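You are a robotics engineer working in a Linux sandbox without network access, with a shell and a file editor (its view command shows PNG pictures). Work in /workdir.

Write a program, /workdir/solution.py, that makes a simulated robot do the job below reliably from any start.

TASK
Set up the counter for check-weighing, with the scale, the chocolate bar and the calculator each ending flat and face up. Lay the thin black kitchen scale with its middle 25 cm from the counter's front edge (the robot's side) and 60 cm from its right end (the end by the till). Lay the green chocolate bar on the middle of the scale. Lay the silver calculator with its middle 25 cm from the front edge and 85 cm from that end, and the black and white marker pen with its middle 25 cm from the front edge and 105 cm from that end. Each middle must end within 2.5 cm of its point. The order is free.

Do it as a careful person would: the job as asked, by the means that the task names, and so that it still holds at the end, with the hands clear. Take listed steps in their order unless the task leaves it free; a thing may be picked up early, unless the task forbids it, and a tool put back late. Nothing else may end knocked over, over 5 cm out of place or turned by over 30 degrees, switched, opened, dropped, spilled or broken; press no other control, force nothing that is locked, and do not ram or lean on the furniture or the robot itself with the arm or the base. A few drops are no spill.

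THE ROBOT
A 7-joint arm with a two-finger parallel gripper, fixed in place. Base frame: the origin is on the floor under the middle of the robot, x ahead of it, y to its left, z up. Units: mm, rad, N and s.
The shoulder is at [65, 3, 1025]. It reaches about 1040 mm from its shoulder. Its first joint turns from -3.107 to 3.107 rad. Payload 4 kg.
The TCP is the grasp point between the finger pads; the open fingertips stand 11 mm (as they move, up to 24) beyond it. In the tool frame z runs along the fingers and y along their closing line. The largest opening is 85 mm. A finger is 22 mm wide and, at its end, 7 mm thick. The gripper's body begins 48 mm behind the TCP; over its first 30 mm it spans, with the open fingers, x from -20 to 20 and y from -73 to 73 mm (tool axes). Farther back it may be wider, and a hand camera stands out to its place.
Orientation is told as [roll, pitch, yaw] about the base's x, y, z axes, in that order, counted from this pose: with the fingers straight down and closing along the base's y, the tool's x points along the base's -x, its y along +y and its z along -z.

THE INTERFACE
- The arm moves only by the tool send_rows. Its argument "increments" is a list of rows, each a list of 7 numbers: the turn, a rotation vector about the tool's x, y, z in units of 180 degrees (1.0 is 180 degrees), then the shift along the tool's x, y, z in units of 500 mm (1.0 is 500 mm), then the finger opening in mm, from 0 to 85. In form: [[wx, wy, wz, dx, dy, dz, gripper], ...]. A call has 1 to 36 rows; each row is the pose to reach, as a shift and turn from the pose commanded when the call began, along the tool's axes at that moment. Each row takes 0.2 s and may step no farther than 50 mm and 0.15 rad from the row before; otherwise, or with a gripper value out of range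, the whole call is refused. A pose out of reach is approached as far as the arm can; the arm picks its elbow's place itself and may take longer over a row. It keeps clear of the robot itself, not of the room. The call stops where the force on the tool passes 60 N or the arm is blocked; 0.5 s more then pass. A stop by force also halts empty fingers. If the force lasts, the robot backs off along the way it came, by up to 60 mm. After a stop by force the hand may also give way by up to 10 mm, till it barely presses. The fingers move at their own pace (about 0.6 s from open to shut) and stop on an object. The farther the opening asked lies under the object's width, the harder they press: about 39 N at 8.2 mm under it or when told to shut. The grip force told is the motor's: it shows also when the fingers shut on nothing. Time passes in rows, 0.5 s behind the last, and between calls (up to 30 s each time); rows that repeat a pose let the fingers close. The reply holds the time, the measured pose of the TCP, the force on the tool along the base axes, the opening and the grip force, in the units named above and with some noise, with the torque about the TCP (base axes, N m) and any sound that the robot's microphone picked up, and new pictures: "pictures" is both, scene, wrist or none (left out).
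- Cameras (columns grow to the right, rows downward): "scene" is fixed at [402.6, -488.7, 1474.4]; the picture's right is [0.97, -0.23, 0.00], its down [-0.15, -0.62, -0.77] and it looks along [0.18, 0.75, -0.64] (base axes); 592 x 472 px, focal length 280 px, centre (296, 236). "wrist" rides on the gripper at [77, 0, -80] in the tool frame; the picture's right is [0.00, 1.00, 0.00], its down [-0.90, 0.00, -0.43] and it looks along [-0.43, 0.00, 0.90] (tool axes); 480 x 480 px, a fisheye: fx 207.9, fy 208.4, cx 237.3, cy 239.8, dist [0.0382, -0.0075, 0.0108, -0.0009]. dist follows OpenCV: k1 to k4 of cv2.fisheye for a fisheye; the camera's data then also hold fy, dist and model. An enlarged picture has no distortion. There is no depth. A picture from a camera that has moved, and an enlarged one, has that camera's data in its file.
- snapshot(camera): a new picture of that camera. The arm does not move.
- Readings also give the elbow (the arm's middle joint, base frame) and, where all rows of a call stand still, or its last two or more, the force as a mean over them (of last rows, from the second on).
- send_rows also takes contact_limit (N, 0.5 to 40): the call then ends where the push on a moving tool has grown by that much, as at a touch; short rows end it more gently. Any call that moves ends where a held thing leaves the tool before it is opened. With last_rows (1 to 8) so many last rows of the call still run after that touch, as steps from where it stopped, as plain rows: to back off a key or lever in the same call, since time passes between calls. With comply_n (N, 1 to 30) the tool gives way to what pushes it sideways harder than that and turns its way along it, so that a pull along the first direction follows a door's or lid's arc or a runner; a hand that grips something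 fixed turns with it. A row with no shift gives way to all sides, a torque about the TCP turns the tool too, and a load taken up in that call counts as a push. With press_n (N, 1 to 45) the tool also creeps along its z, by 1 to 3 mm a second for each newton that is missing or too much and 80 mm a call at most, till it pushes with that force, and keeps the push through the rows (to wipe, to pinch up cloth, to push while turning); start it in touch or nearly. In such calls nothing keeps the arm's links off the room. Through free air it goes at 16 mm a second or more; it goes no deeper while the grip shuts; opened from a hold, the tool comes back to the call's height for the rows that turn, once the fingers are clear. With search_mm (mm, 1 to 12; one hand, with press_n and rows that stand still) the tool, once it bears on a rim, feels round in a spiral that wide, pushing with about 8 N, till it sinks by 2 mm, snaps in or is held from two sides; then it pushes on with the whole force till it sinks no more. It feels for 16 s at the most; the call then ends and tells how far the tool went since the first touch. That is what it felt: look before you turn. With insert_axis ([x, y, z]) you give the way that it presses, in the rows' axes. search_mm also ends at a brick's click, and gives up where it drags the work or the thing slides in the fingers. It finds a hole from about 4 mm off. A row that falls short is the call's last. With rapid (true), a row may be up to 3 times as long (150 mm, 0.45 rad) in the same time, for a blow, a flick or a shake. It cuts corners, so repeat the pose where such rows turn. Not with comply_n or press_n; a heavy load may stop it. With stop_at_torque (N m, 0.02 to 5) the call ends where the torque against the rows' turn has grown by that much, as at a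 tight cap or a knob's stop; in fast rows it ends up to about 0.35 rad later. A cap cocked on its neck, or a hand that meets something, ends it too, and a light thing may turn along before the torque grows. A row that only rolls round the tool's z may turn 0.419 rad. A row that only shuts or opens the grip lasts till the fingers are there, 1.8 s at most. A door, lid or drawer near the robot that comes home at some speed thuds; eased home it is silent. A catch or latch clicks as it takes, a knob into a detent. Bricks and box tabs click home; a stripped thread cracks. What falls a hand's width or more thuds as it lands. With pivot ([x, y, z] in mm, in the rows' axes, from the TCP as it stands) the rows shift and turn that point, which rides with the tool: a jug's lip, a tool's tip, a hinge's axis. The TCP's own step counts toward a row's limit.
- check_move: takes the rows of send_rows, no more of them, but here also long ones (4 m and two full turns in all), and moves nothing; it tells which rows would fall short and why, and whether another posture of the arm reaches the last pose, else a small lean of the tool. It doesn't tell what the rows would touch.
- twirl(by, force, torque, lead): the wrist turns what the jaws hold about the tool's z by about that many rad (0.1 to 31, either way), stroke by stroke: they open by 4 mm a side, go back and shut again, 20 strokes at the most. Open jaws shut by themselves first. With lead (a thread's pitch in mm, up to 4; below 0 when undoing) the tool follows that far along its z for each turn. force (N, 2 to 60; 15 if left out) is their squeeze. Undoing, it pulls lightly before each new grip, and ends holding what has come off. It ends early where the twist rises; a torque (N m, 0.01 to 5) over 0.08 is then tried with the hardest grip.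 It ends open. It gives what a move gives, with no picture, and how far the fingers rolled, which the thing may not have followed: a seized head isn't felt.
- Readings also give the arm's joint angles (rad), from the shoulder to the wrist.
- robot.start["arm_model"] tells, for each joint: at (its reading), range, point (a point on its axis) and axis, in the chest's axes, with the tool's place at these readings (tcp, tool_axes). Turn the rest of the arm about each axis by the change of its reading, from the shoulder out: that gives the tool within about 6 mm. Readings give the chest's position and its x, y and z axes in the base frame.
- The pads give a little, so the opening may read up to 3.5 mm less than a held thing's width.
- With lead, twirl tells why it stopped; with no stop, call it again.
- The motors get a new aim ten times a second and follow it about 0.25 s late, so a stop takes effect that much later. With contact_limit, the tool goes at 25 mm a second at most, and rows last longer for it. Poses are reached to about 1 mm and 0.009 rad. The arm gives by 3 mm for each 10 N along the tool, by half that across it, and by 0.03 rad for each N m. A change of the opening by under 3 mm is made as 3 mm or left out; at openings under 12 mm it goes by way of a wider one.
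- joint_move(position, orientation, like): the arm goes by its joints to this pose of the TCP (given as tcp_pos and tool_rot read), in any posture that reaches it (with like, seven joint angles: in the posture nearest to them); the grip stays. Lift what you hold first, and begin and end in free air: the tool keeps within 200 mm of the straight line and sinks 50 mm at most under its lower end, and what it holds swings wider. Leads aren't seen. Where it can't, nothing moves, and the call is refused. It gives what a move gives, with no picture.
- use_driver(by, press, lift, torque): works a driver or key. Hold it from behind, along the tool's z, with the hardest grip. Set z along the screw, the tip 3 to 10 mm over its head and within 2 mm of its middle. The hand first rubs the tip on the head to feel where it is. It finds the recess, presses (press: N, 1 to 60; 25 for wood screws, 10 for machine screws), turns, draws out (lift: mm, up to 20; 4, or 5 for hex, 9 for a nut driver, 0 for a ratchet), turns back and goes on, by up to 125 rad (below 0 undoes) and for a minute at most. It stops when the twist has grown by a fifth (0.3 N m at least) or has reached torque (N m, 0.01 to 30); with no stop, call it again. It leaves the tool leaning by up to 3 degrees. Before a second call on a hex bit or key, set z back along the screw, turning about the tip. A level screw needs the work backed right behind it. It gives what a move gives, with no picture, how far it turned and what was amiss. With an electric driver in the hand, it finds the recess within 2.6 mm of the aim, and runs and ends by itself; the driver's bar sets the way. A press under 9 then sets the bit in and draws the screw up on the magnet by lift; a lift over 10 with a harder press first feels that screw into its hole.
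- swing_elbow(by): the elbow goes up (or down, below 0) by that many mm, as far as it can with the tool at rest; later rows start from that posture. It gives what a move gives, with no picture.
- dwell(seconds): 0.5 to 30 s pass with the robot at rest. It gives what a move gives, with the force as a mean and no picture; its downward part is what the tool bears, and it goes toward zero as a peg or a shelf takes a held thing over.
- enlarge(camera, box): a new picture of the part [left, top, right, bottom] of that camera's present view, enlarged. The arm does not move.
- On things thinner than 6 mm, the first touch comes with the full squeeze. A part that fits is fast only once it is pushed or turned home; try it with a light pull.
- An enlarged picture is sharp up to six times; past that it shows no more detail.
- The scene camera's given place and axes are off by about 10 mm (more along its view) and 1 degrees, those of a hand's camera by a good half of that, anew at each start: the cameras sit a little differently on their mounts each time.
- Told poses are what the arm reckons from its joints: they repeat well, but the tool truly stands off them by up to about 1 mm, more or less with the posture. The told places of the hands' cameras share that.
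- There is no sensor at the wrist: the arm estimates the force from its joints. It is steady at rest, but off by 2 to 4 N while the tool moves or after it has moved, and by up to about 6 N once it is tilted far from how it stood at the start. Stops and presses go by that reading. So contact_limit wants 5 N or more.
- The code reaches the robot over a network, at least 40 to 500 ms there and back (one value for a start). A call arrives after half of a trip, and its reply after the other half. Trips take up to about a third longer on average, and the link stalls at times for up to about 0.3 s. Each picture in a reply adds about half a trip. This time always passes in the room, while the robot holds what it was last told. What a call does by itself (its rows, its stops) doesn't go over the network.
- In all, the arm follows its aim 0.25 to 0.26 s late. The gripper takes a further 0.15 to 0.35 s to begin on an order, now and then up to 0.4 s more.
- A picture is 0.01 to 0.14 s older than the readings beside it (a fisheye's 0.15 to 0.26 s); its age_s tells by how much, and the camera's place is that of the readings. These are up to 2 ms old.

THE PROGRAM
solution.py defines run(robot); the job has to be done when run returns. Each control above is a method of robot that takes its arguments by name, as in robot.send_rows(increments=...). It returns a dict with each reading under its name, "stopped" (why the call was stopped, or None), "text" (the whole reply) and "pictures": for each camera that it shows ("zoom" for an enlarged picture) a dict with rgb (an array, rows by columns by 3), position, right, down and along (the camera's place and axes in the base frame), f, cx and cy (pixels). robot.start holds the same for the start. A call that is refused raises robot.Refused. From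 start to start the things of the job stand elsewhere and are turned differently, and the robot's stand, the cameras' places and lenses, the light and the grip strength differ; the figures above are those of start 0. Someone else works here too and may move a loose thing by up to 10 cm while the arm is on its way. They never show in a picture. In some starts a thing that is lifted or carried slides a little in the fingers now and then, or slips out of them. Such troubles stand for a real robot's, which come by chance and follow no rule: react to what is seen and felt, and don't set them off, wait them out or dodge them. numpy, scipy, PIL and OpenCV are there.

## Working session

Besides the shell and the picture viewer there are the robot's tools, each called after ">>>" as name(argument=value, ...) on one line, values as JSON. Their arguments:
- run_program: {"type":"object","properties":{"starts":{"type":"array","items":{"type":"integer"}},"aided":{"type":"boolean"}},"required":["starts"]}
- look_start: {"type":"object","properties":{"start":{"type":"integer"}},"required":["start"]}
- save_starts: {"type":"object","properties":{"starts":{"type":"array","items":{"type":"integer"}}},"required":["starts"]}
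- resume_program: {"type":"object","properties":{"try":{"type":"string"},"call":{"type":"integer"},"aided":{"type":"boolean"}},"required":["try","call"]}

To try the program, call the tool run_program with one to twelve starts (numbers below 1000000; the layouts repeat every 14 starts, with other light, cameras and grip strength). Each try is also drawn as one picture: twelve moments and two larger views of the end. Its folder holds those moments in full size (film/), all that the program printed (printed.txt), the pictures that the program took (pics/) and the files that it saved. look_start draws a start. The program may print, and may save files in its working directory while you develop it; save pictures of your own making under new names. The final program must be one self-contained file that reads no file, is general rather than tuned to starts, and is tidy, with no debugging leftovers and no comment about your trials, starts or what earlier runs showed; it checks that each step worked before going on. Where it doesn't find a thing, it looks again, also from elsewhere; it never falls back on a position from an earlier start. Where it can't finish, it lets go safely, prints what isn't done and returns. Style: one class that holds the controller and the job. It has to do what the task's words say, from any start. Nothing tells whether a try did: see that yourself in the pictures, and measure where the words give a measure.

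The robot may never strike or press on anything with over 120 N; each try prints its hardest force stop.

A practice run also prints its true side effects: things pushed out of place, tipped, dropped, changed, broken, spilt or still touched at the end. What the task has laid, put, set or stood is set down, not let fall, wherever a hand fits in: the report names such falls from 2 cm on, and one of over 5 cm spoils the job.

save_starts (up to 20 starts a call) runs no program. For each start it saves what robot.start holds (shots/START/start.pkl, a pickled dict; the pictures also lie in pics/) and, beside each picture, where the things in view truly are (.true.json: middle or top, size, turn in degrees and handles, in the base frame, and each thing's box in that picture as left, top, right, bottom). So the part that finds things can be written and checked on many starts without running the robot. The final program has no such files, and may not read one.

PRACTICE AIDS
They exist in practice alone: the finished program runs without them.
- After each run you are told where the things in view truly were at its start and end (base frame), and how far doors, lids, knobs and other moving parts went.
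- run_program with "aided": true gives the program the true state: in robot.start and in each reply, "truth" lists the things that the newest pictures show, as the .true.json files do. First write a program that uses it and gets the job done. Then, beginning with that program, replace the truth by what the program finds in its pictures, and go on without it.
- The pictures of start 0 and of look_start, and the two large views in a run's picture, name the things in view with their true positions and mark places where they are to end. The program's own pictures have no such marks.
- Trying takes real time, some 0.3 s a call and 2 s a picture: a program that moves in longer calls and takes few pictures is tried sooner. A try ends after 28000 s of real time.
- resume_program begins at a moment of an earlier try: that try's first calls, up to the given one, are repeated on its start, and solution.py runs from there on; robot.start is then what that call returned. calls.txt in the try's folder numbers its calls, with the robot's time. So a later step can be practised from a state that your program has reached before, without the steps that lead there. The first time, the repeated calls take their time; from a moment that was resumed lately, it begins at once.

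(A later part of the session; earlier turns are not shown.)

```bash
cd /workdir && sed -n 790,1140p dev/core.py
```

```text
        points = at_height(points, base_height(name, pose, self.poses) + THINGS[name].rims[1][1])
        bare = self.sample(view, view.colours["counter"] * (1 - view.colours["light"]), points)
        bare = bare[np.isfinite(bare) & (np.linalg.norm(points - view.place, axis=2) < 1.6 * view.place[2])]
        return bare.mean() if len(bare) > 0.15 * points[..., 0].size else 0.0

    def displaced(self, view):
        return {name for name, pose in self.poses.items()
                if name not in self.lost and self.bare_share(name, pose, view) > 0.12}

    def landing_is_bare(self, view, hand):
        """Whether the picture shows bare counter where each finger is to come down."""
        colours = view.colours
        covered = colours["thing"] * np.max([colours[c] for c in ("dark", "light", "green")], axis=0)
        for side in (-1, 1):
            spot = grid((-9, 2), (10, 12), 3) + [0, hand[5] / 2]
            points = at_height(spot * [1, side], fingertip(hand[5])) @ attitude(*hand[3:5]).T + hand[:3]
            if "scale" in self.poses and outside("scale", self.poses["scale"], points).min() < 0:
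                continue
            values = self.sample(view, covered, at_height(points[..., :2], 0))
            values = values[np.isfinite(values) & (points[..., 1] > 8)]
            if len(values) > 8 and values.mean() > 0.7:
                return False
        return True

    def map_clutter(self):
        self.refresh_views()
        self.occupied = np.ones((*grid(*WORK_AREA, VOXEL).shape[:2], 36), bool)
        self.occupied[:int(-WORK_AREA[0, 1] / VOXEL) + 3] = False
        self.carve(self.views)

    def silhouettes(self, view):
        """The pixels that the known things should cover, with a little to spare."""
        covered = np.zeros(view.valid.shape, np.uint8)
        for name, pose in self.poses.items():
            top = base_height(name, pose, self.poses) + THINGS[name].height
            spread = np.concatenate([border(name, pose + [*(side * 7), 0], z)
                                     for side in SIDES for z in (0, top)])
            hull = cv2.convexHull(self.project(view, spread).astype(np.int32))
            cv2.fillConvexPoly(covered, hull, 1)
        return covered.astype(bool)

    def carve(self, views):
        """Empties the voxels through which the views show the counter or a known thing."""
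        for view in views:
            empty = ((view.colours["counter"] > 0.5) | self.silhouettes(view)).astype(np.uint8)
            empty = cv2.erode(empty, np.ones((3, 3), np.uint8)).astype(bool) & view.valid
            cells = np.argwhere(self.occupied)
            pixels = self.project(view, cells[:, [1, 0, 2]] * VOXEL + [*WORK_AREA[0], 0])
            columns, rows = np.clip(pixels.round().astype(int), 0, np.array(empty.shape[::-1]) - 1).T
            self.occupied[tuple(cells[empty[rows, columns]].T)] = False
        bridged = ndimage.maximum_filter1d(self.occupied, 3, axis=2, origin=1)
        standing = np.logical_and.accumulate(bridged & self.occupied[..., :1], axis=2)
        standing = ndimage.binary_opening(standing, np.ones((2, 2, 1)))
        self.clutter = VOXEL * (ndimage.distance_transform_edt(~standing)
                                - ndimage.distance_transform_edt(standing) + standing - 0.5)

    # ---------------------------------------------------------------- pictures

    def snapshot(self):
        """A new picture of the hand camera together with the hand's state."""
        picture = self.robot.snapshot(camera="wrist")["pictures"]["wrist"]
        rgb = cv2.GaussianBlur(picture["rgb"].astype(np.float32), (0, 0), 0.8)
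        red, green, blue = np.log(rgb + 4).transpose(2, 0, 1)
        view = Record(
            lens=picture, rgb=rgb, opening=self.reading["grip_width"], hand=self.hand_in_base(),
            tones=np.dstack([(red + green + blue) / 3, blue - red, green - (red + blue) / 2]),
            told_axes=np.column_stack([picture[k] for k in ("right", "down", "along")]))
        self.place_camera(view)
        return view

    @staticmethod
    def camera_pose(view, mount, frame):
        to_counter = yaw_matrix(-frame[3])
        axes = view.told_axes @ Rotation.from_rotvec(mount[3:]).as_matrix()
        place = view.lens["position"] + view.told_axes @ mount[:3]
        return to_counter @ axes, to_counter @ (place - frame[:3])

    def place_camera(self, view):
        """Works out where the picture was taken from and which of its pixels show the room."""
        view.axes, view.place = self.camera_pose(view, self.mount, self.frame)
        axes, tcp = self.to_counter(*view.hand)
        hidden = np.zeros(view.rgb.shape[:2], np.uint8)
        for solid in hand_solids(view.opening, 5)[:6]:
            outline = self.project(view, solid @ axes.T + tcp)
            cv2.fillConvexPoly(hidden, cv2.convexHull(outline.round().astype(np.int32)), 1)
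        pixels = grid((0, 0), hidden.shape[::-1], 1)
        radius = np.hypot(*(pixels - [view.lens["cx"], view.lens["cy"]]).transpose(2, 0, 1))
        clear = cv2.distanceTransform(1 - hidden, cv2.DIST_L2, 3) > self.hand_margin
        view.valid = clear & (radius < min(hidden.shape) / 2 - 10)

    @staticmethod
    def project(view, points):
        lens = view.lens
        q = (points - view.place) @ view.axes
        radius = np.hypot(q[..., 0], q[..., 1]) + 1e-9
        angle = np.minimum(np.arctan2(radius, q[..., 2]), 1.5)
        spread = angle * np.polyval([*lens["dist"][::-1], 1], angle ** 2) / radius
        return q[..., :2] * spread[..., None] * [lens["f"], lens["fy"]] + [lens["cx"], lens["cy"]]

    @staticmethod
    def rays(view, pixels):
        """The pixels' directions in the camera's axes."""
        lens = view.lens
        xy = (pixels - [lens["cx"], lens["cy"]]) / [lens["f"], lens["fy"]]
        spread = np.linalg.norm(xy, axis=-1) + 1e-9
        table = np.linspace(0, 1.5, 400)
        angle = np.interp(spread, table * np.polyval([*lens["dist"][::-1], 1], table ** 2), table)
        return at_height(xy * (np.sin(angle) / spread)[..., None], np.cos(angle))

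    @staticmethod
    def read(view, image, pixels):
        """The image's values at a table of pixels; NaN where the room isn't seen."""
        pixels = pixels.astype(np.float32)
        values = cv2.remap(image.astype(np.float32), pixels, None, cv2.INTER_LINEAR)
        values[cv2.remap(view.valid.astype(np.uint8), pixels, None, cv2.INTER_NEAREST) == 0] = np.nan
        return values

    def sample(self, view, image, points):
        return self.read(view, image, self.project(view, points))

    def sort_colours(self, view):
        """Rates each pixel's colour against the bare counter's, which is fitted as a smooth field."""
        rays = self.rays(view, grid((0, 0), view.valid.shape[::-1], 1))
        down = rays @ view.axes.T
        hit = view.place[:2] + down[..., :2] * view.place[2] / np.maximum(-down[..., 2:], 1e-3)
        on_top = (hit[..., 0] < -10) & (hit[..., 0] > WORK_AREA[0, 0]) & (hit[..., 1] > 10)
        on_top &= hit[..., 1] < WORK_AREA[1, 1] + 80
        terms = np.dstack([rays[..., 0] ** i * rays[..., 1] ** j
                           for i in range(3) for j in range(3 - i)])
        chosen = on_top & view.valid & ~self.silhouettes(view)
        if chosen.sum() < 2000:
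            chosen = view.valid
        a, b = terms[chosen][::17], view.tones[chosen][::17]
        if self.counter_tone is None:
            self.counter_tone = np.median(b, axis=0)
        misfit = b = b - self.counter_tone
        for _ in range(8):
            weight = 1 / (1 + ((misfit / [0.2, 0.04, 0.04]) ** 2).sum(axis=1, keepdims=True)) ** 2
            field = np.linalg.solve((a * weight).T @ a + np.eye(6) * 0.5, (a * weight).T @ b)
            misfit = b - a @ field
        bright, blue, green = (view.tones - self.counter_tone - terms @ field).transpose(2, 0, 1)
        plain = ramp(np.abs(green), 0.25, 0.12) * ramp(blue, -0.7, -0.45)
        colours = {
            "dark": ramp(bright, -0.2, -0.6) * plain,
            "light": ramp(bright, 0.1, 0.45) * plain,
            "green": ramp(green, 0.1, 0.3),
            "red": ramp(blue, -0.5, -0.9) * ramp(green, 0.0, -0.15),
            "counter": ramp(blue, -0.13, -0.05) * ramp(np.abs(green), 0.14, 0.07)
            * ramp(bright, -0.6, -0.4),
        }
        colours["thing"] = 1 - colours["counter"]
        view.colours = {name: image.astype(np.float32) for name, image in colours.items()}

    def refresh_views(self):
        for view in self.views:
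            self.place_camera(view)
            self.sort_colours(view)

    # ---------------------------------------------------------------- finding the counter

    def shift_frame(self, offset, angle=0.0):
        self.frame = np.append(self.frame[:3] + yaw_matrix(self.frame[3]) @ offset,
                               self.frame[3] + angle)
        for view in self.views:
            self.place_camera(view)

    def blueness(self, views, points):
        """The points that the views show, and how much they look like the blue-grey top."""
        places, ratings = [], []
        for view in views:
            blue = self.sample(view, cv2.blur(view.tones[..., 1], (3, 3)), at_height(points, 0))
            seen = np.isfinite(blue)
            if seen.any():
                places.append(points[seen])
                ratings.append(ramp(blue[seen] - np.percentile(blue[seen], 85), -0.19, -0.09))
        return np.concatenate(places), np.concatenate(ratings)

    def find_front_edge(self, views, points):
        """Lays the frame's x axis on the line across the points beyond which the top begins."""
        foot = self.shoulder()[:2]
        points, blue = self.blueness(views, points)
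        score, distance, angle = max((*best_split((points - foot) @ turn(a)[:, 1], blue), a)
                                     for a in np.radians(np.arange(-180, 180)))
        self.shift_frame(at_height(foot + distance * turn(angle)[:, 1], 0), angle)
        return score

    def find_level(self):
        """Shifts the frame to the height at which the views agree best."""
        points = grid((self.shoulder()[0] - 600, 0), (self.shoulder()[0] + 600, 450), 5)
        details = [v.tones[..., 0] - cv2.GaussianBlur(v.tones[..., 0], (0, 0), 12) for v in self.views]

        def agreement(z):
            maps = [self.sample(v, d, at_height(points, z)) for v, d in zip(self.views, details)]
            pairs = np.concatenate([np.dstack(pair) for pair in itertools.combinations(maps, 2)])
            return np.corrcoef(pairs[np.isfinite(pairs).all(axis=2)].T)[0, 1]

        level = max(np.arange(-100.0, 130.0, 5.0), key=agreement)
        self.shift_frame([0, 0, level - 15])

    def find_right_end(self):
        foot = self.shoulder()[0]
        points, blue = self.blueness(self.views, grid((foot + 300, 40), (foot + 1100, 300), 6))
        score, end = best_split(-points[:, 0], blue)
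        self.shift_frame([-end, 0, 0])
        return score

    # ---------------------------------------------------------------- finding the things

    def colour_map(self, colour, views, points):
        """A colour's rating at the points, mostly from the nearest view; doubtful where unseen."""
        total, weights = 0.3e-6, 1e-6
        for view in views:
            values = self.sample(view, view.colours[colour], points)
            weight = np.isfinite(values) * (300 / np.linalg.norm(points - view.place, axis=2)) ** 6
            if colour != "green":
                weight *= points[..., 1] > 5  # the floor and the robot's stand are grey too
            total, weights = total + weight * np.nan_to_num(values), weights + weight
        return (total / weights).astype(np.float32)

    def search(self, name, views):
        """How well the thing's patches match the views at best, and at which pose."""
        thing, step = THINGS[name], 4.0
        points = at_height(grid(*WORK_AREA, step), thing.rims[1][1])
        maps = [self.colour_map(patch[0], views, points) for patch in thing.patches]
        reach = step * np.ceil(np.linalg.norm(thing.half + 14) / step)
        offsets = grid((-reach, -reach), (reach + 1, reach + 1), step)
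        best = (-1.0, None)
        lopsided = any(patch[1] for patch in thing.patches)
        for yaw in np.radians(np.arange(0, 360 if lopsided else 180, 7.5)):
            score = 1
            for rating, (colour, x, y, *half) in zip(maps, thing.patches):
                beyond = (np.abs(offsets @ turn(yaw) - [x, y]) - half).max(axis=2)
                inner, ring = [cv2.filter2D(rating, -1, np.float32(mask / mask.sum()))
                               for mask in (beyond < 0, (beyond > 2) & (beyond < 14))]
                if name == "scale":  # its shadow is dark too, so its shape is told by "thing"
                    inner, ring = (inner, 0) if colour == "dark" else (inner ** 2, ring)
                score = score * (inner - ring).clip(0) ** (1 / len(maps))
            peak = np.unravel_index(score.argmax(), score.shape)
            if score[peak] > best[0]:
                best = (score[peak], np.append(points[peak][:2], yaw))
        return best

    @staticmethod
    def outline(name, eye):
        """The colour of a thing (or the counter) and the points and outward normals of its outline
        as it shows from eye, all in its own axes."""
        if name == "counter":
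            front, end = np.arange(-1400.0, -10, 15), np.arange(10.0, 400, 8)
            points = np.concatenate([np.outer(front, SIDES[0]), np.outer(end, SIDES[1])])
            return name, at_height(points, 0), np.repeat(SIDES[[3, 0]], [len(front), len(end)], axis=0)
        thing, points, normals = THINGS[name], [], []
        colour, x, y, *half = thing.patches[0]
        for side, normal in enumerate(SIDES):
            middle, along = np.array([x, y]) + normal * half, SIDES[side - 1]
            tangent = (eye[:2] - middle) @ normal / eye[2]
            if colour == "dark" and tangent > 0.1:
                continue  # from outside, a dark edge merges with its shadow
            low, high, rounding = thing.rims[side % 2]
            length = np.abs(along) @ half - thing.corner
            xy = middle + normal * rounding * (np.hypot(1, tangent) - 1)
            xy = xy + np.outer(np.linspace(-length, length, max(int(length / 3), 6)), along)
            points.append(at_height(xy, low if tangent > 0 else high + thing.slope * xy[:, 1]))
            normals.append(np.tile(normal, (len(xy), 1)))
        return colour, np.concatenate(points), np.concatenate(normals)

    def trace(self, name, pose, view, span):
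        """Looks for the edges within span (mm) of where the pose puts them."""
        axes, origin = yaw_matrix(pose[2]), at_height(pose[:2], 0)
        colour, points, normals = self.outline(name, (view.place - origin) @ axes)
        points[:, 2] += underside(name, pose, self.poses, points @ axes.T + origin)
        middle, ahead = [self.project(view, (points + at_height(normals, 0) * s) @ axes.T + origin)
                         for s in (0, 1)]
        zoom = np.linalg.norm(ahead - middle, axis=1) + 1e-6
        way = (ahead - middle) / zoom[:, None]
        steps = np.arange(-30, 30.1, 0.5)
        pixels = middle[:, None] + way[:, None] * steps[:, None]
        glossy = ["thing"] if name == "scale" else []  # glare hides its colour in places
        member = np.array([self.read(view, view.colours[c], pixels) for c in [colour, *glossy]])
        drop = (np.roll(member, 5, axis=2) - np.roll(member, -5, axis=2)).max(axis=0)
        change = np.gradient(self.read(view, view.rgb, pixels), axis=1)
        change = np.nan_to_num(np.linalg.norm(change, axis=2))
        allowed = np.abs(steps) <= np.clip(span * zoom, 2, 27)[:, None]
        seen = np.isfinite(np.where(allowed, drop, 0)).all(axis=1) & (zoom > 0.25)
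        if name == "scale":
            for other in self.poses.keys() - {name}:
                seen &= outside(other, self.poses[other], points @ axes.T + origin) > 8
        row = np.arange(len(points))
        index = np.where(allowed, np.nan_to_num(drop) * change, -np.inf).argmax(axis=1)
        window = index[:, None] + np.arange(-3, 4)
        weight = change[row[:, None], window] ** 4 + 1e-9
        offset = (steps[window] * weight).sum(axis=1) / weight.sum(axis=1)
        good = seen & (drop[row, index] > 0.3)
        return Record(name=name, view=view, visible=normals[seen], points=points[good],
                      rays=self.rays(view, middle + way * offset[:, None])[good],
                      normals=normals[good], spread=0.6 + 0.5 / zoom[good])

    @staticmethod
    def misfits(edges, pose, axes, place):
        """How far the traced edge points lie off the outline, in units of their uncertainty."""
        rays = edges.rays @ axes.T
        hits = place[:2] + rays[:, :2] * (edges.points[:, 2:] - place[2]) / rays[:, 2:]
        local = (hits - pose[:2]) @ turn(pose[2])
        return ((local - edges.points[:, :2]) * edges.normals).sum(axis=1) / edges.spread

    def fit(self, name, pose, view):
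        """Snaps a pose to the edges; gives it with the share of the visible ends or sides that
        fit, whichever is less."""
        start = pose
        for span in (12, 6, 4):
            edges = self.trace(name, pose, view, span)
            if len(edges.points) < 8:
                return pose, 0.0
            pose = least_squares(
                lambda p: np.append(self.misfits(edges, p, view.axes, view.place),
                                    (p - start) / [20, 20, 0.3]),
                pose, loss="cauchy", x_scale=[1, 1, 0.01]).x
        fitting = np.abs(self.misfits(edges, pose, view.axes, view.place)) < 2.5
        return pose, min(np.abs(edges.normals[fitting]).sum(axis=0)
                         / np.maximum(np.abs(edges.visible).sum(axis=0), 5))

    def adjust(self, span, level=None):
        """Fits the camera's mount, the counter's frame and the things to all views at once."""
        names = list(self.poses)
        poses = {"counter": np.zeros(3), **self.poses}
        traces = [self.trace(name, pose, view, span) for name, pose in poses.items()
                  for view in self.views]
        traces = [t for t in traces if len(t.points) > max(8, 0.5 * len(t.visible))]

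        def residuals(x):
            mount, frame = x[:6], x[6:10]
            poses.update(zip(names, x[10:].reshape(-1, 3)))
            cameras = {id(v): self.camera_pose(v, mount, frame) for v in self.views}
            data = np.concatenate([self.misfits(t, poses[t.name], *cameras[id(t.view)])
                                   for t in traces])
            priors = [mount / np.repeat([2.0, 0.004], 3), (x - start)[6:] / scale[6:] / 100,
                      [0 if level is None else (frame[2] - level) * 10]]
            return np.concatenate([np.sign(data) * np.sqrt(np.log1p(data ** 2)), *priors])

        start = np.concatenate([self.mount, self.frame, *self.poses.values()])
        scale = np.array([1, 1, 1, 0.003, 0.003, 0.003, 1, 1, 1, 0.003] + [1, 1, 0.01] * len(names))
        x = least_squares(residuals, start, x_scale=scale, max_nfev=25, ftol=1e-4).x
        self.mount, self.frame = x[:6], x[6:10]
        self.poses = dict(zip(names, x[10:].reshape(-1, 3)))
        for view in self.views:
            self.place_camera(view)


def run(robot):
    CheckWeighingJob(robot).run()
```

```bash
cd /workdir && cat dev/mk.sh; cat dev/debug.py; cat dev/summ.py; cat runs/015_start102/dbg.txt | cut -c1-170 | head -120
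```

```text
#!/bin/sh
cd /workdir
if [ "$1" = final ]; then cp dev/core.py solution.py; else cat dev/core.py dev/debug.py > solution.py; fi
python3 -c "import solution" && rm -rf __pycache__


# ---- development wrapper
import pickle, time, traceback, builtins
np.set_printoptions(suppress=True, precision=2, linewidth=200)
NAMES={'kitchen scale':'scale','chocolate bar':'bar','marker pen':'pen','calculator':'calculator'}
class Tap:
    def __init__(s,robot,out):
        s.r=robot; s.start=robot.start; s.Refused=robot.Refused; s.log=[]; s.truth={}; s.out=out; s.job=None; s.note(robot.start)
    def note(s,r):
        for t in r.get('truth') or []:
            o=s.truth.get(t['name']); s.truth[t['name']]=t
            if o and t['name'] in NAMES and (np.linalg.norm(np.subtract(o['centre'],t['centre']))>3 or abs((t.get('tilt') or 0)-(o.get('tilt') or 0))>3): s.out('      TRUE move',t['name'],s.job.true(NAMES[t['name']]),'z',t['centre'][2],'tilt',t.get('tilt'))
    def __getattr__(s,k):
        def f(**kw):
            try: r=getattr(s.r,k)(**kw)
            except s.Refused as e:
                s.log.append((k,kw,str(e))); s.out('      REFUSED',k,str(e)[:200]); raise
            s.log.append((k,kw,{a:b for a,b in r.items()})); s.note(r)
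            if r.get('stopped'): s.out(f'      #{len(s.log)} stopped:',r['stopped'],r.get('ft_force'))
            elif 'reach' in r.get('text','') or 'short' in r.get('text',''): s.out(f'      #{len(s.log)} text:',r['text'][:200].replace('\n',' '))
            return r
        return f
class Debug(CheckWeighingJob):
    def p(s,*a): builtins.print(*a,file=s.file,flush=True)
    def true(s,n):
        t=[t for k,t in s.robot.truth.items() if NAMES.get(k)==n]
        if t: return np.r_[s.to_counter(np.eye(3),np.array(t[0]['centre']))[1][:2],wrap(np.radians(t[0]['yaw'])-s.frame[3])]
    def err(s,n):
        t=s.true(n)
        if t is not None and n in s.poses: return np.r_[(s.poses[n]-t)[:2],np.degrees(wrap(s.poses[n][2]-t[2],np.pi))].round(1)
    def ferr(s):
        C=s.robot.truth.get('packing counter')
        if C:
            a=np.radians(C['yaw']); return np.r_[yaw_matrix(-a)@(s.frame[:3]-C['top'])-[765,-410,0],np.degrees(wrap(s.frame[3]-a))].round(1)
    def st(s): r=s.reading; return f"#{len(s.robot.log)} t={r['t']:.0f} hand={s.hand()} w={r['grip_width']} gf={r['gripper_force']} F={r['ft_force']} q={np.array(r['joint angles'])}"
    def find_counter(s): r=super().find_counter(); s.p('counter',r,s.ferr(),s.st()); return r
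    def find_things(s,l=None): super().find_things(l); s.p('things',s.ferr(),{n:s.err(n) for n in s.poses})
    def calibrate(s): super().calibrate(); s.p('cal',s.ferr(),s.mount*[1,1,1,1e3,1e3,1e3],{n:s.err(n) for n in s.poses}); s.p('   ',s.poses,'shoulder',s.shoulder())
    def touch_counter(s): r=super().touch_counter(); s.p('touch',r,s.st()); return r
    def search(s,n,v): r=super().search(n,v); s.p('    search',n,round(float(r[0]),2),r[1]); return r
    def fit(s,n,p,v): r=super().fit(n,p,v); s.p('    fit',n,round(r[1],2),r[0],'bare',round(float(s.bare_share(n,r[0],v)),2),f'#{len(s.robot.log)}'); return r
    def locate(s,n): super().locate(n); s.p('  locate',n,s.poses.get(n),'err',s.err(n),'LOST' if n in s.lost else '')
    def displaced(s,v): r=super().displaced(v); s.p('    shares',{n:round(float(s.bare_share(n,p,v)),2) for n,p in s.poses.items()},'DOUBT' if r else '',f'#{len(s.robot.log)}'); return r
    def landing_is_bare(s,v,h):
        r=super().landing_is_bare(v,h)
        if not r: s.p('    LANDING not bare',f'#{len(s.robot.log)}')
        return r
    def plan(s,n,p):
        t=time.time(); r=super().plan(n,p); s.p('plan',n,f'{time.time()-t:.1f}s',[(x.name,x.side,x.target.round(1).tolist()) for x in r]); return r
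    def recentre(s): s.p('  recentre',s.st()); super().recentre()
    def lower(s,p): r=super().lower(p); s.p('    lower',r,(s.hand()-p)[:3],s.st()); return r
    def push(s,m): s.p('  push',m.path[0],'->',m.path[-1],round(m.cost,2)); r=super().push(m); s.p('    pushed',r if r else 'FAILED'); return r
    def carry(s,m,n): s.p('  carry',n,'err',s.err(n),m.path[0],'->',m.path[-1],round(m.cost,2)); r=super().carry(m,n); s.p('    carried',r if r else 'FAILED'); return r
    def set_fingers(s,w): super().set_fingers(w); s.p('    fingers',w,s.st())
class Dropper(Debug):
    dropped=False
    def carry(s,m,n):
        if n!='bar' or s.dropped or m.path[-1][2]-m.path[0][2]<10: return super().carry(m,n)
        s.dropped=True; at=[160,135,110,90,75,50,145,100][int(s.robot.start['pictures']['wrist']['rgb'].sum())%8]
        s.set_fingers(71.5); k=int(np.argmin(np.abs(np.linalg.norm(m.path[:,:2]-m.path[-1,:2],axis=1)-at)))
        s.p('  DROP at',at,m.path[k]); s.follow(m.path[1:k+1]); s.set_fingers(85); return False
MODE=Debug
def run(robot):
    f=open('dbg.txt','w'); tap=Tap(robot,lambda *a: builtins.print(*a,file=f,flush=True)); job=tap.job=MODE(tap); job.file=f; t=time.process_time()
    try: job.run()
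    except Exception: job.p(traceback.format_exc()); print('CRASH')
    job.p('END',job.st(),f'cpu {time.process_time()-t:.0f}',{n:job.true(n) for n in THINGS})
    pickle.dump((robot.start,tap.log),open('log.pkl','wb'))
import sys,glob,re,pickle,os,numpy as np
np.set_printoptions(suppress=True,precision=1,linewidth=200)
G={'kitchen scale':(-600,250),'calculator':(-850,250),'marker pen':(-1050,250)}
for d in sorted(sum([glob.glob(f'/workdir/runs/{a}_start*') for a in sys.argv[1:]],[]),key=lambda d:(d.split('/')[-1][:3],int(d.split('start')[1]))):
    if not os.path.exists(d+'/log.pkl'): print(d,'NO LOG'); continue
    txt=open(d+'/dbg.txt').read(); pr=open(d+'/printed.txt').read().strip()
    start,log=pickle.load(open(d+'/log.pkl','rb')); T={}
    for r in [start]+[l[2] for l in log if isinstance(l[2],dict)]:
        for t in r.get('truth') or []: T[t['name']]=t
    e=''
    if 'packing counter' in T:
        C=T['packing counter']; a=np.radians(C['yaw']); R=np.array([[np.cos(a),-np.sin(a)],[np.sin(a),np.cos(a)]])
        P={k:R.T@(np.array(t['centre'][:2])-C['top'][:2])-[765,-410] for k,t in T.items() if 'centre' in t}
        e=[np.linalg.norm(P[k]-g) for k,g in G.items()]+[np.linalg.norm(P['chocolate bar']-P['kitchen scale'])]; e=np.array(e)
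    cal=re.search(r'^cal (\[.*?\])',txt,re.M)
    n=int(d.split('start')[1])
    cnt={k:len(re.findall(p,txt)) for k,p in dict(push='  push ',carry='  carry ',FAIL='FAILED',LOST='LOST',doubt='DOUBT',land='LANDING',ref='REFUSED',rec='recentre',text=' text:',srch='search').items()}
    cnt['srch']-=12; cnt['rec']-=2
    fits=[float(x) for x in re.findall(r'fit \w+ ([\d.]+) .* bare 0.0',txt)]
    print(d.split('/')[-1],f'L{n%14}',e,'cal',cal and re.sub(' +',' ',cal[1]),re.search(r'END #\d+ t=\d+',txt)[0][4:],' '.join(f'{k}={v}' for k,v in cnt.items() if v),'minfit',min(fits or [0]),pr[:150])
  recentre #1 t=0 hand=[-154.03   -6.89  284.5     3.95    0.     85.  ] w=85.1 gf=0.1 F=[0.0, 0.0, 0.0] q=[ 1.23  0.1   0.01  1.31 -0.    1.73  1.93]
counter True [ 1.5 -0.5  5.  -0.1] #7 t=17 hand=[-1072.06    67.73   242.71     2.25     0.4     85.  ] w=85.1 gf=0.1 F=[1.5, -0.8, 0.6] q=[ 1.09  0.24 -0.49  1.3   0.15 
    search scale 0.91 [-688.  180.    0.]
    search calculator 0.7 [-912.  116.    0.]
    search pen 0.73 [-1144.      88.       0.13]
    search bar 0.85 [-200.  124.    0.]
things [-1.8 -2.1  4.5 -0.2] {'scale': array([-0.5,  3.1, -0.3]), 'calculator': array([0.2, 1.6, 0. ]), 'pen': array([-0.5,  2.7, -0.1]), 'bar': array([-2.1, -1.5, -0.3])
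    search scale 0.88 [-684.  176.    0.]
    search calculator 0.75 [-904.  112.    0.]
    search pen 0.73 [-1140.      88.       0.13]
    search bar 0.85 [-196.  124.    0.]
things [-3.7  0.7  5.3 -0.1] {'scale': array([-2.8,  2.3, -0. ]), 'calculator': array([-1.2,  1. ,  0.2]), 'pen': array([-1.5,  1.3,  0.1]), 'bar': array([-3.8, -0.2,  0.
      #14 stopped: stopped in row 28: the force on the tool changed by as much as was asked; the commanded pose now lies on the row's line, as far along as the tool got [
touch 919.3000000000001 #15 t=47 hand=[-502.58  110.01   61.41    1.08    0.     85.  ] w=85.1 gf=0.0 F=[0.8, -0.5, 0.1] q=[ 0.32  0.52  0.05  1.36 -0.03  1.27  0.02]
    search scale 0.88 [-684.  176.    0.]
    search calculator 0.82 [-904.  112.    0.]
    search pen 0.73 [-1140.      88.       0.13]
    search bar 0.85 [-196.  120.    0.]
things [-2.2  1.  -0.7 -0.1] {'scale': array([-3. ,  2.4, -0.1]), 'calculator': array([-1.2,  1.1,  0.3]), 'pen': array([-2.5,  2.2,  0.2]), 'bar': array([-2.7,  1.1,  0.
cal [-2.2  1.  -0.7 -0.1] [ 1.9   2.38 14.05 -4.58  2.45 -6.07] {'scale': array([-3. ,  2.4, -0.1]), 'calculator': array([-1.2,  1.1,  0.3]), 'pen': array([-2.5,  2.2,  0
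    {'scale': array([-683.26,  176.48,    0.  ]), 'calculator': array([-902.7 ,  111.99,    0.01]), 'pen': array([-1140.89,    86.56,     0.  ]), 'bar': array([-194.94,  
plan scale 0.1s [('scale', 0, [-600.0, 176.5, 0.0]), ('scale', 1, [-600.0, 250.0, 0.0])]
    fit scale 0.92 [-683.38  175.31   -0.  ] bare 0.0 #17
  locate scale [-683.38  175.31   -0.  ] err [-3.1  1.2 -0.3] 
plan scale 0.0s [('scale', 0, [-600.3, 175.0, -0.0]), ('scale', 1, [-600.0, 250.0, -0.0])]
    shares {'scale': 0.04, 'calculator': 0.0, 'pen': 0.0, 'bar': 0.0}  #19
    lower True [ 0.5  -0.86  0.66] #20 t=59 hand=[-788.81  174.86   36.96   -0.01   -0.01   85.  ] w=85.1 gf=0.1 F=[0.3, 1.1, 1.1] q=[ 0.94  0.56  0.13  1.39 -0.08  1.2  
    shares {'scale': 0.04, 'calculator': 0.0, 'pen': 0.0, 'bar': 0.0}  #21
    lower True [-0.07  0.13 -0.94] #22 t=62 hand=[-789.37  175.85   13.36   -0.     -0.     85.  ] w=85.1 gf=0.0 F=[0.8, 0.9, 1.9] q=[ 0.95  0.59  0.13  1.42 -0.08  1.14 
    shares {'scale': 0.02, 'calculator': 0.0, 'pen': 0.0, 'bar': 0.0}  #23
  push [-789.31  175.72   14.3    -0.      0.     85.  ] -> [-696.22  175.36   14.3    -0.      0.     85.  ] 0.0
      TRUE move kitchen scale [-601.07  174.19    0.  ] z 929.0 tilt 0
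    pushed True
    fit scale 0.95 [-603.79  174.86   -0.01] bare 0.0 #28
  locate scale [-603.79  174.86   -0.01] err [-2.7  0.7 -0.6] 
    shares {'scale': 0.0, 'calculator': 0.0, 'pen': 0.0, 'bar': 0.0}  #30
    lower True [ 0.26  0.07 -0.24] #31 t=80 hand=[-604.65   44.01   36.06    1.56    0.     85.  ] w=85.1 gf=0.0 F=[1.4, 0.2, 1.3] q=[ 0.33  0.33 -0.13  1.77  0.05  1.04 
    shares {'scale': 0.01, 'calculator': 0.0, 'pen': 0.0, 'bar': 0.0}  #32
    lower True [-0.59 -0.21  0.76] #33 t=83 hand=[-605.49   43.72   15.06    1.56   -0.01   85.  ] w=85.1 gf=0.1 F=[0.7, -0.3, 1.2] q=[ 0.34  0.37 -0.13  1.8   0.06  0.99
    shares {'scale': 0.04, 'calculator': 0.0, 'pen': 0.0, 'bar': 0.0}  #34
  push [-604.9    43.93   14.3     1.56    0.     85.  ] -> [-604.18  129.1    14.3     1.56    0.     85.  ] 0.0
      TRUE move kitchen scale [-599.75  249.14   -0.02] z 929.0 tilt 0
    pushed True
    fit scale 0.95 [-602.11  250.44   -0.02] bare 0.0 #39
  locate scale [-602.11  250.44   -0.02] err [-2.4  1.3  0. ] 
plan calculator 0.1s [('calculator', 0, [-849.1, 112.3, 0.0]), ('calculator', 1, [-850.0, 250.0, 0.0])]
    fit calculator 1.0 [-903.09  111.77    0.  ] bare 0.02 #41
  locate calculator [-903.09  111.77    0.  ] err [-1.6  0.9  0. ] 
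plan calculator 0.0s [('calculator', 0, [-849.8, 111.8, 0.0]), ('calculator', 1, [-850.0, 250.0, 0.0])]
      TRUE move calculator [-844.21   97.5    -0.07] z 930.0 tilt 0
      TRUE move calculator [-829.36   93.99   -0.07] z 930.0 tilt 0
    shares {'scale': 0.0, 'calculator': 0.71, 'pen': 0.0, 'bar': 0.0} DOUBT #43
    fit calculator 0.0 [-902.31  125.39   -0.07] bare 0.75 #46
    search calculator 0.79 [-832.     92.      6.15]
    fit calculator 1.0 [-831.31   94.37    6.21] bare 0.02 #48
  locate calculator [-831.31   94.37    6.21] err [-2.   0.4 -0.3] 
plan calculator 0.0s [('calculator', 1, [-819.9, 247.8, 6.2]), ('calculator', 2, [-850.0, 250.0, 6.2])]
    shares {'scale': 0.0, 'calculator': 0.02, 'pen': 0.0, 'bar': 0.0}  #50
    lower True [ 0.12 -0.16  0.24] #51 t=117 hand=[-838.15    1.06   45.16    1.49    0.     55.  ] w=55.2 gf=0.1 F=[0.1, -0.2, 1.2] q=[ 0.81  0.22 -0.3   1.91  0.08  1.0
    shares {'scale': 0.0, 'calculator': 0.03, 'pen': 0.0, 'bar': 0.0}  #52
    lower True [0.19 0.2  0.74] #53 t=120 hand=[-838.08    1.42   23.66    1.49   -0.     55.  ] w=55.2 gf=0.1 F=[0.2, 0.3, 2.2] q=[ 0.8   0.25 -0.29  1.95  0.08  0.96 -0
    shares {'scale': 0.0, 'calculator': 0.03, 'pen': 0.0, 'bar': 0.0}  #54
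  push [-838.26    1.22   22.92    1.5     0.     55.  ] -> [-826.07  164.57   22.92    1.5     0.     55.  ] 0.15
      TRUE move calculator [-818.95  248.86   -0.07] z 930.0 tilt 0
    pushed True
    fit calculator 1.0 [-820.95  248.96    6.21] bare 0.02 #59
  locate calculator [-820.95  248.96    6.21] err [-2.   0.1 -0.1] 
    shares {'scale': 0.0, 'calculator': 0.02, 'pen': 0.0, 'bar': 0.0}  #61
    lower True [-0.86 -0.21  0.16] #62 t=140 hand=[-751.07  243.71   36.46    3.07   -0.     85.  ] w=85.1 gf=0.1 F=[0.7, 0.1, 2.7] q=[ 0.56  0.78 -0.5   1.07  0.36  1.37
    shares {'scale': 0.0, 'calculator': 0.01, 'pen': 0.0, 'bar': 0.0}  #63
    lower True [ 0.27  0.64 -0.54] #64 t=143 hand=[-749.93  244.56   13.76    3.07   -0.     85.  ] w=85.1 gf=0.0 F=[0.6, 0.8, 2.9] q=[ 0.56  0.8  -0.5   1.12  0.36  1.31
    shares {'scale': 0.0, 'calculator': 0.02, 'pen': 0.0, 'bar': 0.0}  #65
  push [-750.21  243.92   14.3     3.07    0.     85.  ] -> [-789.16  246.7    14.3     3.07    0.     85.  ] 0.0
      TRUE move calculator [-850.07  250.23   -0.07] z 930.0 tilt 0
    pushed True
    fit calculator 1.0 [-852.13  250.96    6.21] bare 0.02 #70
  locate calculator [-852.13  250.96    6.21] err [-2.1  0.7 -0. ] 
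plan pen 0.0s [('pen', None, [-1050.0, 250.0, 0.0])]
    fit pen 1.0 [-1140.45    85.98     0.  ] bare 0.0 #72
  locate pen [-1140.45    85.98     0.  ] err [-2.1  1.6 -0. ] 
plan pen 0.0s [('pen', None, [-1050.0, 250.0, 0.0])]
    shares {'scale': 0.0, 'calculator': 0.0, 'pen': 0.0, 'bar': 0.0}  #74
    fit pen 1.0 [-1139.42    86.26     0.  ] bare 0.0 #74
    lower True [ 0.08  0.11 -1.48] #76 t=164 hand=[-1139.34    86.37    47.96     3.14    -0.      45.  ] w=45.1 gf=0.1 F=[1.0, -0.4, 1.7] q=[ 1.27  0.78 -0.58  1.06  0.4
    shares {'scale': 0.0, 'calculator': 0.0, 'pen': 0.0, 'bar': 0.0}  #77
    lower True [-0.13 -0.1   0.62] #78 t=166 hand=[-1139.56    86.16    28.06     3.15    -0.      45.  ] w=45.1 gf=0.1 F=[1.4, 0.5, 1.5] q=[ 1.27  0.79 -0.58  1.1   0.41
    shares {'scale': 0.0, 'calculator': 0.0, 'pen': 0.0, 'bar': 0.0}  #79
  carry pen err [-1.1  1.9 -0. ] [-1139.42    86.26    27.44     3.14     0.      45.  ] -> [-1050.     250.      27.44     3.14     0.      12.  ] 0.71
    fingers 12 #80 t=169 hand=[-1139.49    85.95    28.36     3.15     0.01    12.  ] w=16.8 gf=18.7 F=[1.0, 0.5, 1.3] q=[ 1.26  0.78 -0.58  1.12  0.41  1.33  0.57]
      TRUE move marker pen [-1048.76   249.27     0.  ] z 940.0 tilt 2
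      TRUE move marker pen [-1049.47   249.97     0.  ] z 929.0 tilt 2
    fingers 45 #83 t=176 hand=[-1050.6    250.25    25.16     3.14     0.      45.  ] w=44.8 gf=0.0 F=[-0.6, 0.4, 2.4] q=[ 1.13  1.03 -0.53  0.59  0.44  1.59  0.94]
    carried True
    fit pen 1.0 [-1051.57   251.31    -0.  ] bare 0.0 #86
  locate pen [-1051.57   251.31    -0.  ] err [-2.1  1.3 -0.2] 
plan bar 0.0s [('bar', None, [-602.1, 250.4, -0.0])]
    fit bar 1.0 [-195.11  122.17   -0.  ] bare 0.0 #88
  locate bar [-195.11  122.17   -0.  ] err [-2.8  1.2 -0.1] 
plan bar 0.0s [('bar', None, [-602.1, 250.4, -0.0])]
    shares {'scale': 0.0, 'calculator': 0.0, 'pen': 0.0, 'bar': 0.0}  #90
    fit bar 0.98 [-195.32  122.78   -0.  ] bare 0.0 #90
    lower True [ 0.52  0.46 -0.84] #92 t=194 hand=[-196.39  123.24   40.26   -0.      0.18   85.  ] w=84.8 gf=0.0 F=[0.9, 0.0, 1.5] q=[-0.    1.04  0.15  0.45 -0.02  1.52
    shares {'scale': 0.0, 'calculator': 0.0, 'pen': 0.0, 'bar': 0.0}  #93
    lower True [-0.25  0.38  0.46] #94 t=197 hand=[-197.17  123.17   19.56   -0.      0.18   85.  ] w=84.8 gf=0.0 F=[0.2, -0.1, 1.2] q=[ 0.    1.03  0.15  0.53 -0.02  1.4
    shares {'scale': 0.0, 'calculator': 0.0, 'pen': 0.0, 'bar': 0.0}  #95
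  carry bar err [-3.   1.8 -0.3] [-196.92  122.78   19.09   -0.      0.18   85.  ] -> [-603.7   250.46   37.09   -0.02    0.18   71.5 ] 0.32
    fingers 71.5 #96 t=199 hand=[-197.17  123.17   19.96   -0.      0.18   71.5 ] w=75.6 gf=18.4 F=[0.8, 0.0, 3.0] q=[ 0.    1.03  0.15  0.53 -0.01  1.45 -0.72]
      TRUE move chocolate bar [-215.64  132.97   -0.02] z 926.0 tilt 0
      #97 stopped: stopped in row 7: the held thing left the tool; the commanded pose is now the measured one [1.1, 0.2, 0.5]
    fingers 85 #98 t=203 hand=[-266.29  152.     30.26   -0.01    0.18   85.  ] w=85.1 gf=0.0 F=[1.2, 0.2, 0.1] q=[ 0.13  0.92  0.16  0.74  0.    1.37 -0.83]
    carried FAILED
    fit bar 0.08 [-266.96  153.84    0.  ] bare 0.38 #101
    search bar 0.82 [-220.  136.    0.]
    fit bar 0.98 [-218.39  134.01   -0.01] bare 0.0 #103
  locate bar [-218.39  134.01   -0.01] err [-2.7  1.   0.2] 
plan bar 0.0s [('bar', None, [-602.1, 250.4, -0.0])]
    shares {'scale': 0.0, 'calculator': 0.0, 'pen': 0.0, 'bar': 0.0}  #105
    fit bar 0.98 [-218.4   134.6    -0.02] bare 0.0 #105
    lower True [-0.34  0.26  0.22] #107 t=217 hand=[-220.1   134.87   41.06   -0.02    0.15   85.  ] w=85.1 gf=0.1 F=[0.4, -0.3, 2.2] q=[ 0.02  1.03  0.14  0.46 -0.02  1.
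    shares {'scale': 0.0, 'calculator': 0.0, 'pen': 0.0, 'bar': 0.0}  #108
```

```bash
cd /workdir && sed -n 120,260p runs/015_start102/dbg.txt | grep -v shares | cut -c1-150; echo; grep -n -B6 -A8 LANDING runs/015_start105/dbg.txt | cut -c1-150
```

```text
    lower True [ 0.37 -0.31 -0.18] #109 t=220 hand=[-219.39  134.31   18.66   -0.02    0.15   85.  ] w=85.1 gf=0.0 F=[0.7, -0.1, 2.7] q=[ 0.02  1.02  
  carry bar err [-2.8  1.6  0. ] [-219.76  134.62   18.84   -0.02    0.15   85.  ] -> [-603.46  250.46   36.84   -0.02    0.15   71.5 ] 0.29
    fingers 71.5 #111 t=222 hand=[-219.11  134.31   19.06   -0.02    0.15   71.5 ] w=75.6 gf=18.9 F=[0.7, -0.3, 2.9] q=[ 0.02  1.02  0.14  0.55 -0.02 
      TRUE move chocolate bar [-316.11  176.68   -0.02] z 926.0 tilt 0
      #112 stopped: stopped in row 12: the held thing left the tool; the commanded pose is now the measured one [0.5, -0.3, 0.7]
    fingers 85 #113 t=226 hand=[-368.88  197.83   30.96   -0.02    0.15   85.  ] w=85.1 gf=0.1 F=[0.9, -0.5, 0.4] q=[ 0.29  0.86  0.16  0.85  0.01  1.
    carried FAILED
    fit bar 0.17 [-373.15  198.13   -0.  ] bare 0.41 #116
    search bar 0.82 [-320.  180.    0.]
    fit bar 0.98 [-318.35  178.05   -0.02] bare 0.0 #118
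  locate bar [-318.35  178.05   -0.02] err [-2.2  1.4  0. ] 
plan bar 0.0s [('bar', None, [-602.1, 250.4, -0.0])]
    fit bar 1.0 [-318.77  178.64   -0.02] bare 0.0 #120
    lower True [ 0.47 -0.05 -0.4 ] #122 t=241 hand=[-318.3   178.59   38.96   -0.02   -0.     85.  ] w=85.1 gf=0.0 F=[2.0, 0.8, 2.1] q=[ 0.11  1.02  0
    lower True [0.19 0.09 0.1 ] #124 t=244 hand=[-318.58  178.73   17.46   -0.01    0.     85.  ] w=85.1 gf=0.1 F=[0.4, 0.7, 1.4] q=[ 0.12  1.    0.09
  carry bar err [-2.7  2.  -0.1] [-318.77  178.64   17.35   -0.02    0.     85.  ] -> [-602.11  250.44   35.35   -0.02    0.     71.5 ] 0.13
    fingers 71.5 #126 t=246 hand=[-318.44  178.73   17.86   -0.01    0.     71.5 ] w=75.6 gf=18.4 F=[0.4, 0.6, 1.4] q=[ 0.12  1.    0.09  0.59 -0.08  
      TRUE move chocolate bar [-380.49  204.17   -0.02] z 926.0 tilt 0
      #127 stopped: stopped in row 10: the held thing left the tool; the commanded pose is now the measured one [0.3, -0.8, 1.2]
    fingers 85 #128 t=250 hand=[-427.96  222.57   49.86   -0.02   -0.     85.  ] w=85.1 gf=0.1 F=[0.3, -0.9, 1.2] q=[ 0.3   0.91  0.1   0.68 -0.07  1.
    carried FAILED
    fit bar 0.08 [-432.25  225.99   -0.02] bare 0.39 #131
    search bar 0.8 [-384.  208.    0.]
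    fit bar 0.98 [-382.77  205.19   -0.02] bare 0.0 #133
  locate bar [-382.77  205.19   -0.02] err [-2.3  1.  -0.4] 
plan bar 0.0s [('bar', None, [-602.1, 250.4, -0.0])]
    fit bar 0.98 [-382.75  206.05   -0.02] bare 0.0 #135
    lower True [-0.57  0.1   0.9 ] #137 t=265 hand=[-383.32  206.15   40.26   -0.03    0.     85.  ] w=85.1 gf=0.0 F=[0.0, 0.2, -0.2] q=[ 0.23  0.93  
    lower True [ 0.28 -0.18 -0.8 ] #139 t=267 hand=[-382.47  205.87   16.56   -0.02   -0.01   85.  ] w=85.1 gf=0.2 F=[1.4, 0.3, 1.5] q=[ 0.23  0.95  0
  carry bar err [-2.3  1.9 -0.3] [-382.75  206.05   17.35   -0.02    0.     85.  ] -> [-602.11  250.44   35.35   -0.02    0.     71.5 ] 0.13
    fingers 71.5 #141 t=269 hand=[-382.4   205.8    16.86   -0.02   -0.01   71.5 ] w=75.6 gf=19.2 F=[1.5, 0.2, 1.5] q=[ 0.23  0.95  0.1   0.69 -0.09  
      TRUE move chocolate bar [-599.75  249.14   -0.02] z 959.0 tilt 1
      TRUE move chocolate bar [-599.75  250.56   -0.02] z 945.0 tilt 1
      #143 stopped: stopped in row 9: the force on the tool changed by as much as was asked; the commanded pose now lies on the row's line, as far alo
    fingers 85 #144 t=278 hand=[-602.51  250.48   34.86   -0.02    0.     85.  ] w=85.1 gf=0.1 F=[1.7, -1.2, 1.3] q=[ 0.59  0.79  0.1   0.97 -0.07  1.
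    carried True
    fit bar 1.0 [-602.44  251.38   -0.02] bare 0.0 #147
  locate bar [-602.44  251.38   -0.02] err [-2.7  0.8 -0.1] 
    fit scale 0.95 [-602.68  250.44   -0.02] bare 0.0 #149
  locate scale [-602.68  250.44   -0.02] err [-2.9  1.3 -0.1] 
    fit calculator 1.0 [-852.12  251.01    6.21] bare 0.02 #151
  locate calculator [-852.12  251.01    6.21] err [-2.1  0.8 -0.1] 
    fit pen 1.0 [-1051.92   251.25    -0.  ] bare 0.0 #153
  locate pen [-1051.92   251.25    -0.  ] err [-2.5  1.3 -0.1] 
  recentre #153 t=291 hand=[-1026.29   202.56   130.46     2.05     0.15    85.  ] w=85.1 gf=0.1 F=[1.1, 0.5, 2.2] q=[ 1.09  0.67 -0.38  0.95  0.25  1
END #156 t=296 hand=[-743.63   70.34  270.26    1.57    0.12   85.  ] w=85.1 gf=0.1 F=[0.1, 0.5, 0.5] q=[ 0.76  0.15 -0.02  1.24 -0.    1.62  0.  ] cp

23-    fit scale 0.78 [-683.88  227.79   -0.01] bare 0.0 #17
24-  locate scale [-683.88  227.79   -0.01] err [-1.6 -0.9 -0.4] 
25-plan scale 0.0s [('scale', 0, [-600.1, 227.3, -0.0]), ('scale', 1, [-600.0, 250.0, -0.0])]
26-    shares {'scale': 0.0, 'calculator': 0.0, 'pen': 0.0, 'bar': 0.0}  #19
27-    lower True [ 0.04 -0.29 -0.91] #20 t=56 hand=[-789.77  228.18   35.39   -0.01    0.     85.  ] w=85.1 gf=0.0 F=[0.8, -0.2, 2.0] q=[ 0.95  0.82 
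28-    shares {'scale': 0.0, 'calculator': 0.0, 'pen': 0.0, 'bar': 0.0}  #21
29:    LANDING not bare #21
30-    fit scale 0.75 [-684.14  227.89   -0.01] bare 0.0 #24
31-  locate scale [-684.14  227.89   -0.01] err [-1.8 -0.9 -0.5] 
32-    shares {'scale': 0.0, 'calculator': 0.0, 'pen': 0.0, 'bar': 0.0}  #26
33-    lower True [ 0.08 -0.04 -1.11] #27 t=68 hand=[-789.99  228.82   35.19   -0.01   -0.     85.  ] w=85.1 gf=0.0 F=[1.3, 1.6, 2.6] q=[ 0.95  0.82  
34-    shares {'scale': 0.0, 'calculator': 0.0, 'pen': 0.0, 'bar': 0.0}  #28
35-    lower True [0.15 0.46 0.39] #29 t=70 hand=[-789.91  229.31   14.69   -0.01   -0.     85.  ] w=85.1 gf=0.1 F=[0.7, 2.4, 1.1] q=[ 0.95  0.83  0.2
36-    shares {'scale': 0.0, 'calculator': 0.0, 'pen': 0.0, 'bar': 0.0}  #30
37-  push [-790.06  228.86   14.3    -0.01    0.     85.  ] -> [-696.07  228.     14.3    -0.01    0.     85.  ] 0.0
--
53-    fit calculator 1.0 [-875.6   113.93    0.  ] bare 0.02 #48
54-  locate calculator [-875.6   113.93    0.  ] err [-0.3 -1.   0. ] 
55-plan calculator 0.0s [('calculator', 0, [-850.0, 113.9, 0.0]), ('calculator', 1, [-850.0, 250.0, 0.0])]
56-    shares {'scale': 0.0, 'calculator': 0.02, 'pen': 0.0, 'bar': 0.0}  #50
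57-    lower True [-0.24 -0.13 -1.01] #51 t=105 hand=[-946.76  113.78   35.29    0.     -0.     85.  ] w=85.1 gf=0.1 F=[0.8, 0.0, -0.2] q=[ 1.23  0.61
58-    shares {'scale': 0.0, 'calculator': 0.02, 'pen': 0.0, 'bar': 0.0}  #52
59:    LANDING not bare #52
60-    fit calculator 1.0 [-875.7   113.93    0.  ] bare 0.02 #55
61-  locate calculator [-875.7   113.93    0.  ] err [-0.4 -1.   0. ] 
62-    shares {'scale': 0.0, 'calculator': 0.02, 'pen': 0.0, 'bar': 0.0}  #57
63-    lower True [-0.07  0.5  -0.41] #58 t=118 hand=[-946.69  114.42   35.89   -0.      0.     85.  ] w=85.1 gf=0.1 F=[0.5, 1.4, 1.2] q=[ 1.25  0.61 
64-    shares {'scale': 0.0, 'calculator': 0.02, 'pen': 0.0, 'bar': 0.0}  #59
65-    lower True [-0.21 -0.07 -0.01] #60 t=120 hand=[-946.83  113.85   14.29   -0.      0.     85.  ] w=85.1 gf=0.0 F=[1.4, -0.1, 1.0] q=[ 1.24  0.64
66-    shares {'scale': 0.0, 'calculator': 0.02, 'pen': 0.0, 'bar': 0.0}  #61
67-  push [-946.62  113.92   14.3     0.      0.     85.  ] -> [-910.89  113.92   14.3     0.      0.     85.  ] 0.0
```

```bash
cd /workdir && awk 'length>100 {print FILENAME":"NR": "$0}' dev/core.py; cat dev/ed.py; python3 -m pyflakes dev/core.py 2>&1 | head; cp dev/core.py dev/old/core_pre_tidy.py
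```

```text
dev/core.py:220:         self.shoulder_in_base = np.add(robot.start["chest position"], [*joints[0][:2], joints[1][2]])
dev/core.py:432:             self.follow([self.within_reach(p) for p in polyline([here, raised(here, 170 - here[2])], 35)])
dev/core.py:487:             key = (mover, *np.round(np.concatenate(list(poses.values())) / ([5, 5, 0.2] * len(poses))))
dev/core.py:539:             blocker = next(filter(None, (self.blocker(poses, *check) for check in motion.checks())), None)
dev/core.py:574:             grips += [(SHUT, share * width, outward, 0.6 + 3 * abs(share)) for share in (0, -0.6, 0.6)]
dev/core.py:579:             hands, possible = self.leaning_poses(contacts, heading, tcp_offsets(opening, rim, lead), opening)
dev/core.py:588:                                         for s in np.arange(distance, 0, -12)] + [border(name, pose, 1)])
dev/core.py:605:             gates = [(np.copysign(max(abs(x), 175), x), y), (np.copysign(175, x), np.clip(y, -25, 25))]
dev/core.py:606:             gates = [np.append(middle + axes @ gate, step.target[2]) for gate in gates[int(abs(x) > 175):]]
dev/core.py:616:                 floor = np.maximum(floor, top * (outside(other, poses[other], borders).min(axis=1) < 30))
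dev/core.py:650:         gaps = {"clutter": ndimage.map_coordinates(self.clutter, cells.T, order=1, mode="nearest").min()}
dev/core.py:678:             self.travel(self.within_reach(np.array([*place, SURVEY_HEIGHT, self.azimuth(place), 0.4, OPEN])))
dev/core.py:703:                 self.glide(np.array([*here[:2], SURVEY_HEIGHT, self.azimuth(here) + swing, 0.3, OPEN]))
dev/core.py:705:             if self.find_front_edge([view], view.place[:2] + grid((-400, -400), (400, 400), 8)) > 0.5:
dev/core.py:792:         bare = bare[np.isfinite(bare) & (np.linalg.norm(points - view.place, axis=2) < 1.6 * view.place[2])]
dev/core.py:802:         covered = colours["thing"] * np.max([colours[c] for c in ("dark", "light", "green")], axis=0)
dev/core.py:805:             points = at_height(spot * [1, side], fingertip(hand[5])) @ attitude(*hand[3:5]).T + hand[:3]
dev/core.py:838:             columns, rows = np.clip(pixels.round().astype(int), 0, np.array(empty.shape[::-1]) - 1).T
dev/core.py:904:         values[cv2.remap(view.valid.astype(np.uint8), pixels, None, cv2.INTER_NEAREST) == 0] = np.nan
dev/core.py:911:         """Rates each pixel's colour against the bare counter's, which is fitted as a smooth field."""
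dev/core.py:979:         details = [v.tones[..., 0] - cv2.GaussianBlur(v.tones[..., 0], (0, 0), 12) for v in self.views]
dev/core.py:1039:             return name, at_height(points, 0), np.repeat(SIDES[[3, 0]], [len(front), len(end)], axis=0)
class Ed:
    def __init__(s,p='/workdir/dev/core.py'): s.p=p; s.t=open(p).read()
    def rep(s,a,b,n=1):
        assert s.t.count(a)==n,(s.t.count(a),a); s.t=s.t.replace(a,b)
    def between(s,a,b,new):
        assert s.t.count(a)==1,(s.t.count(a),a)
        i=s.t.index(a); j=s.t.index(b,i); s.t=s.t[:i]+new+s.t[j:]
    def save(s): open(s.p,'w').write(s.t)
python3.13: No module named pyflakes
```

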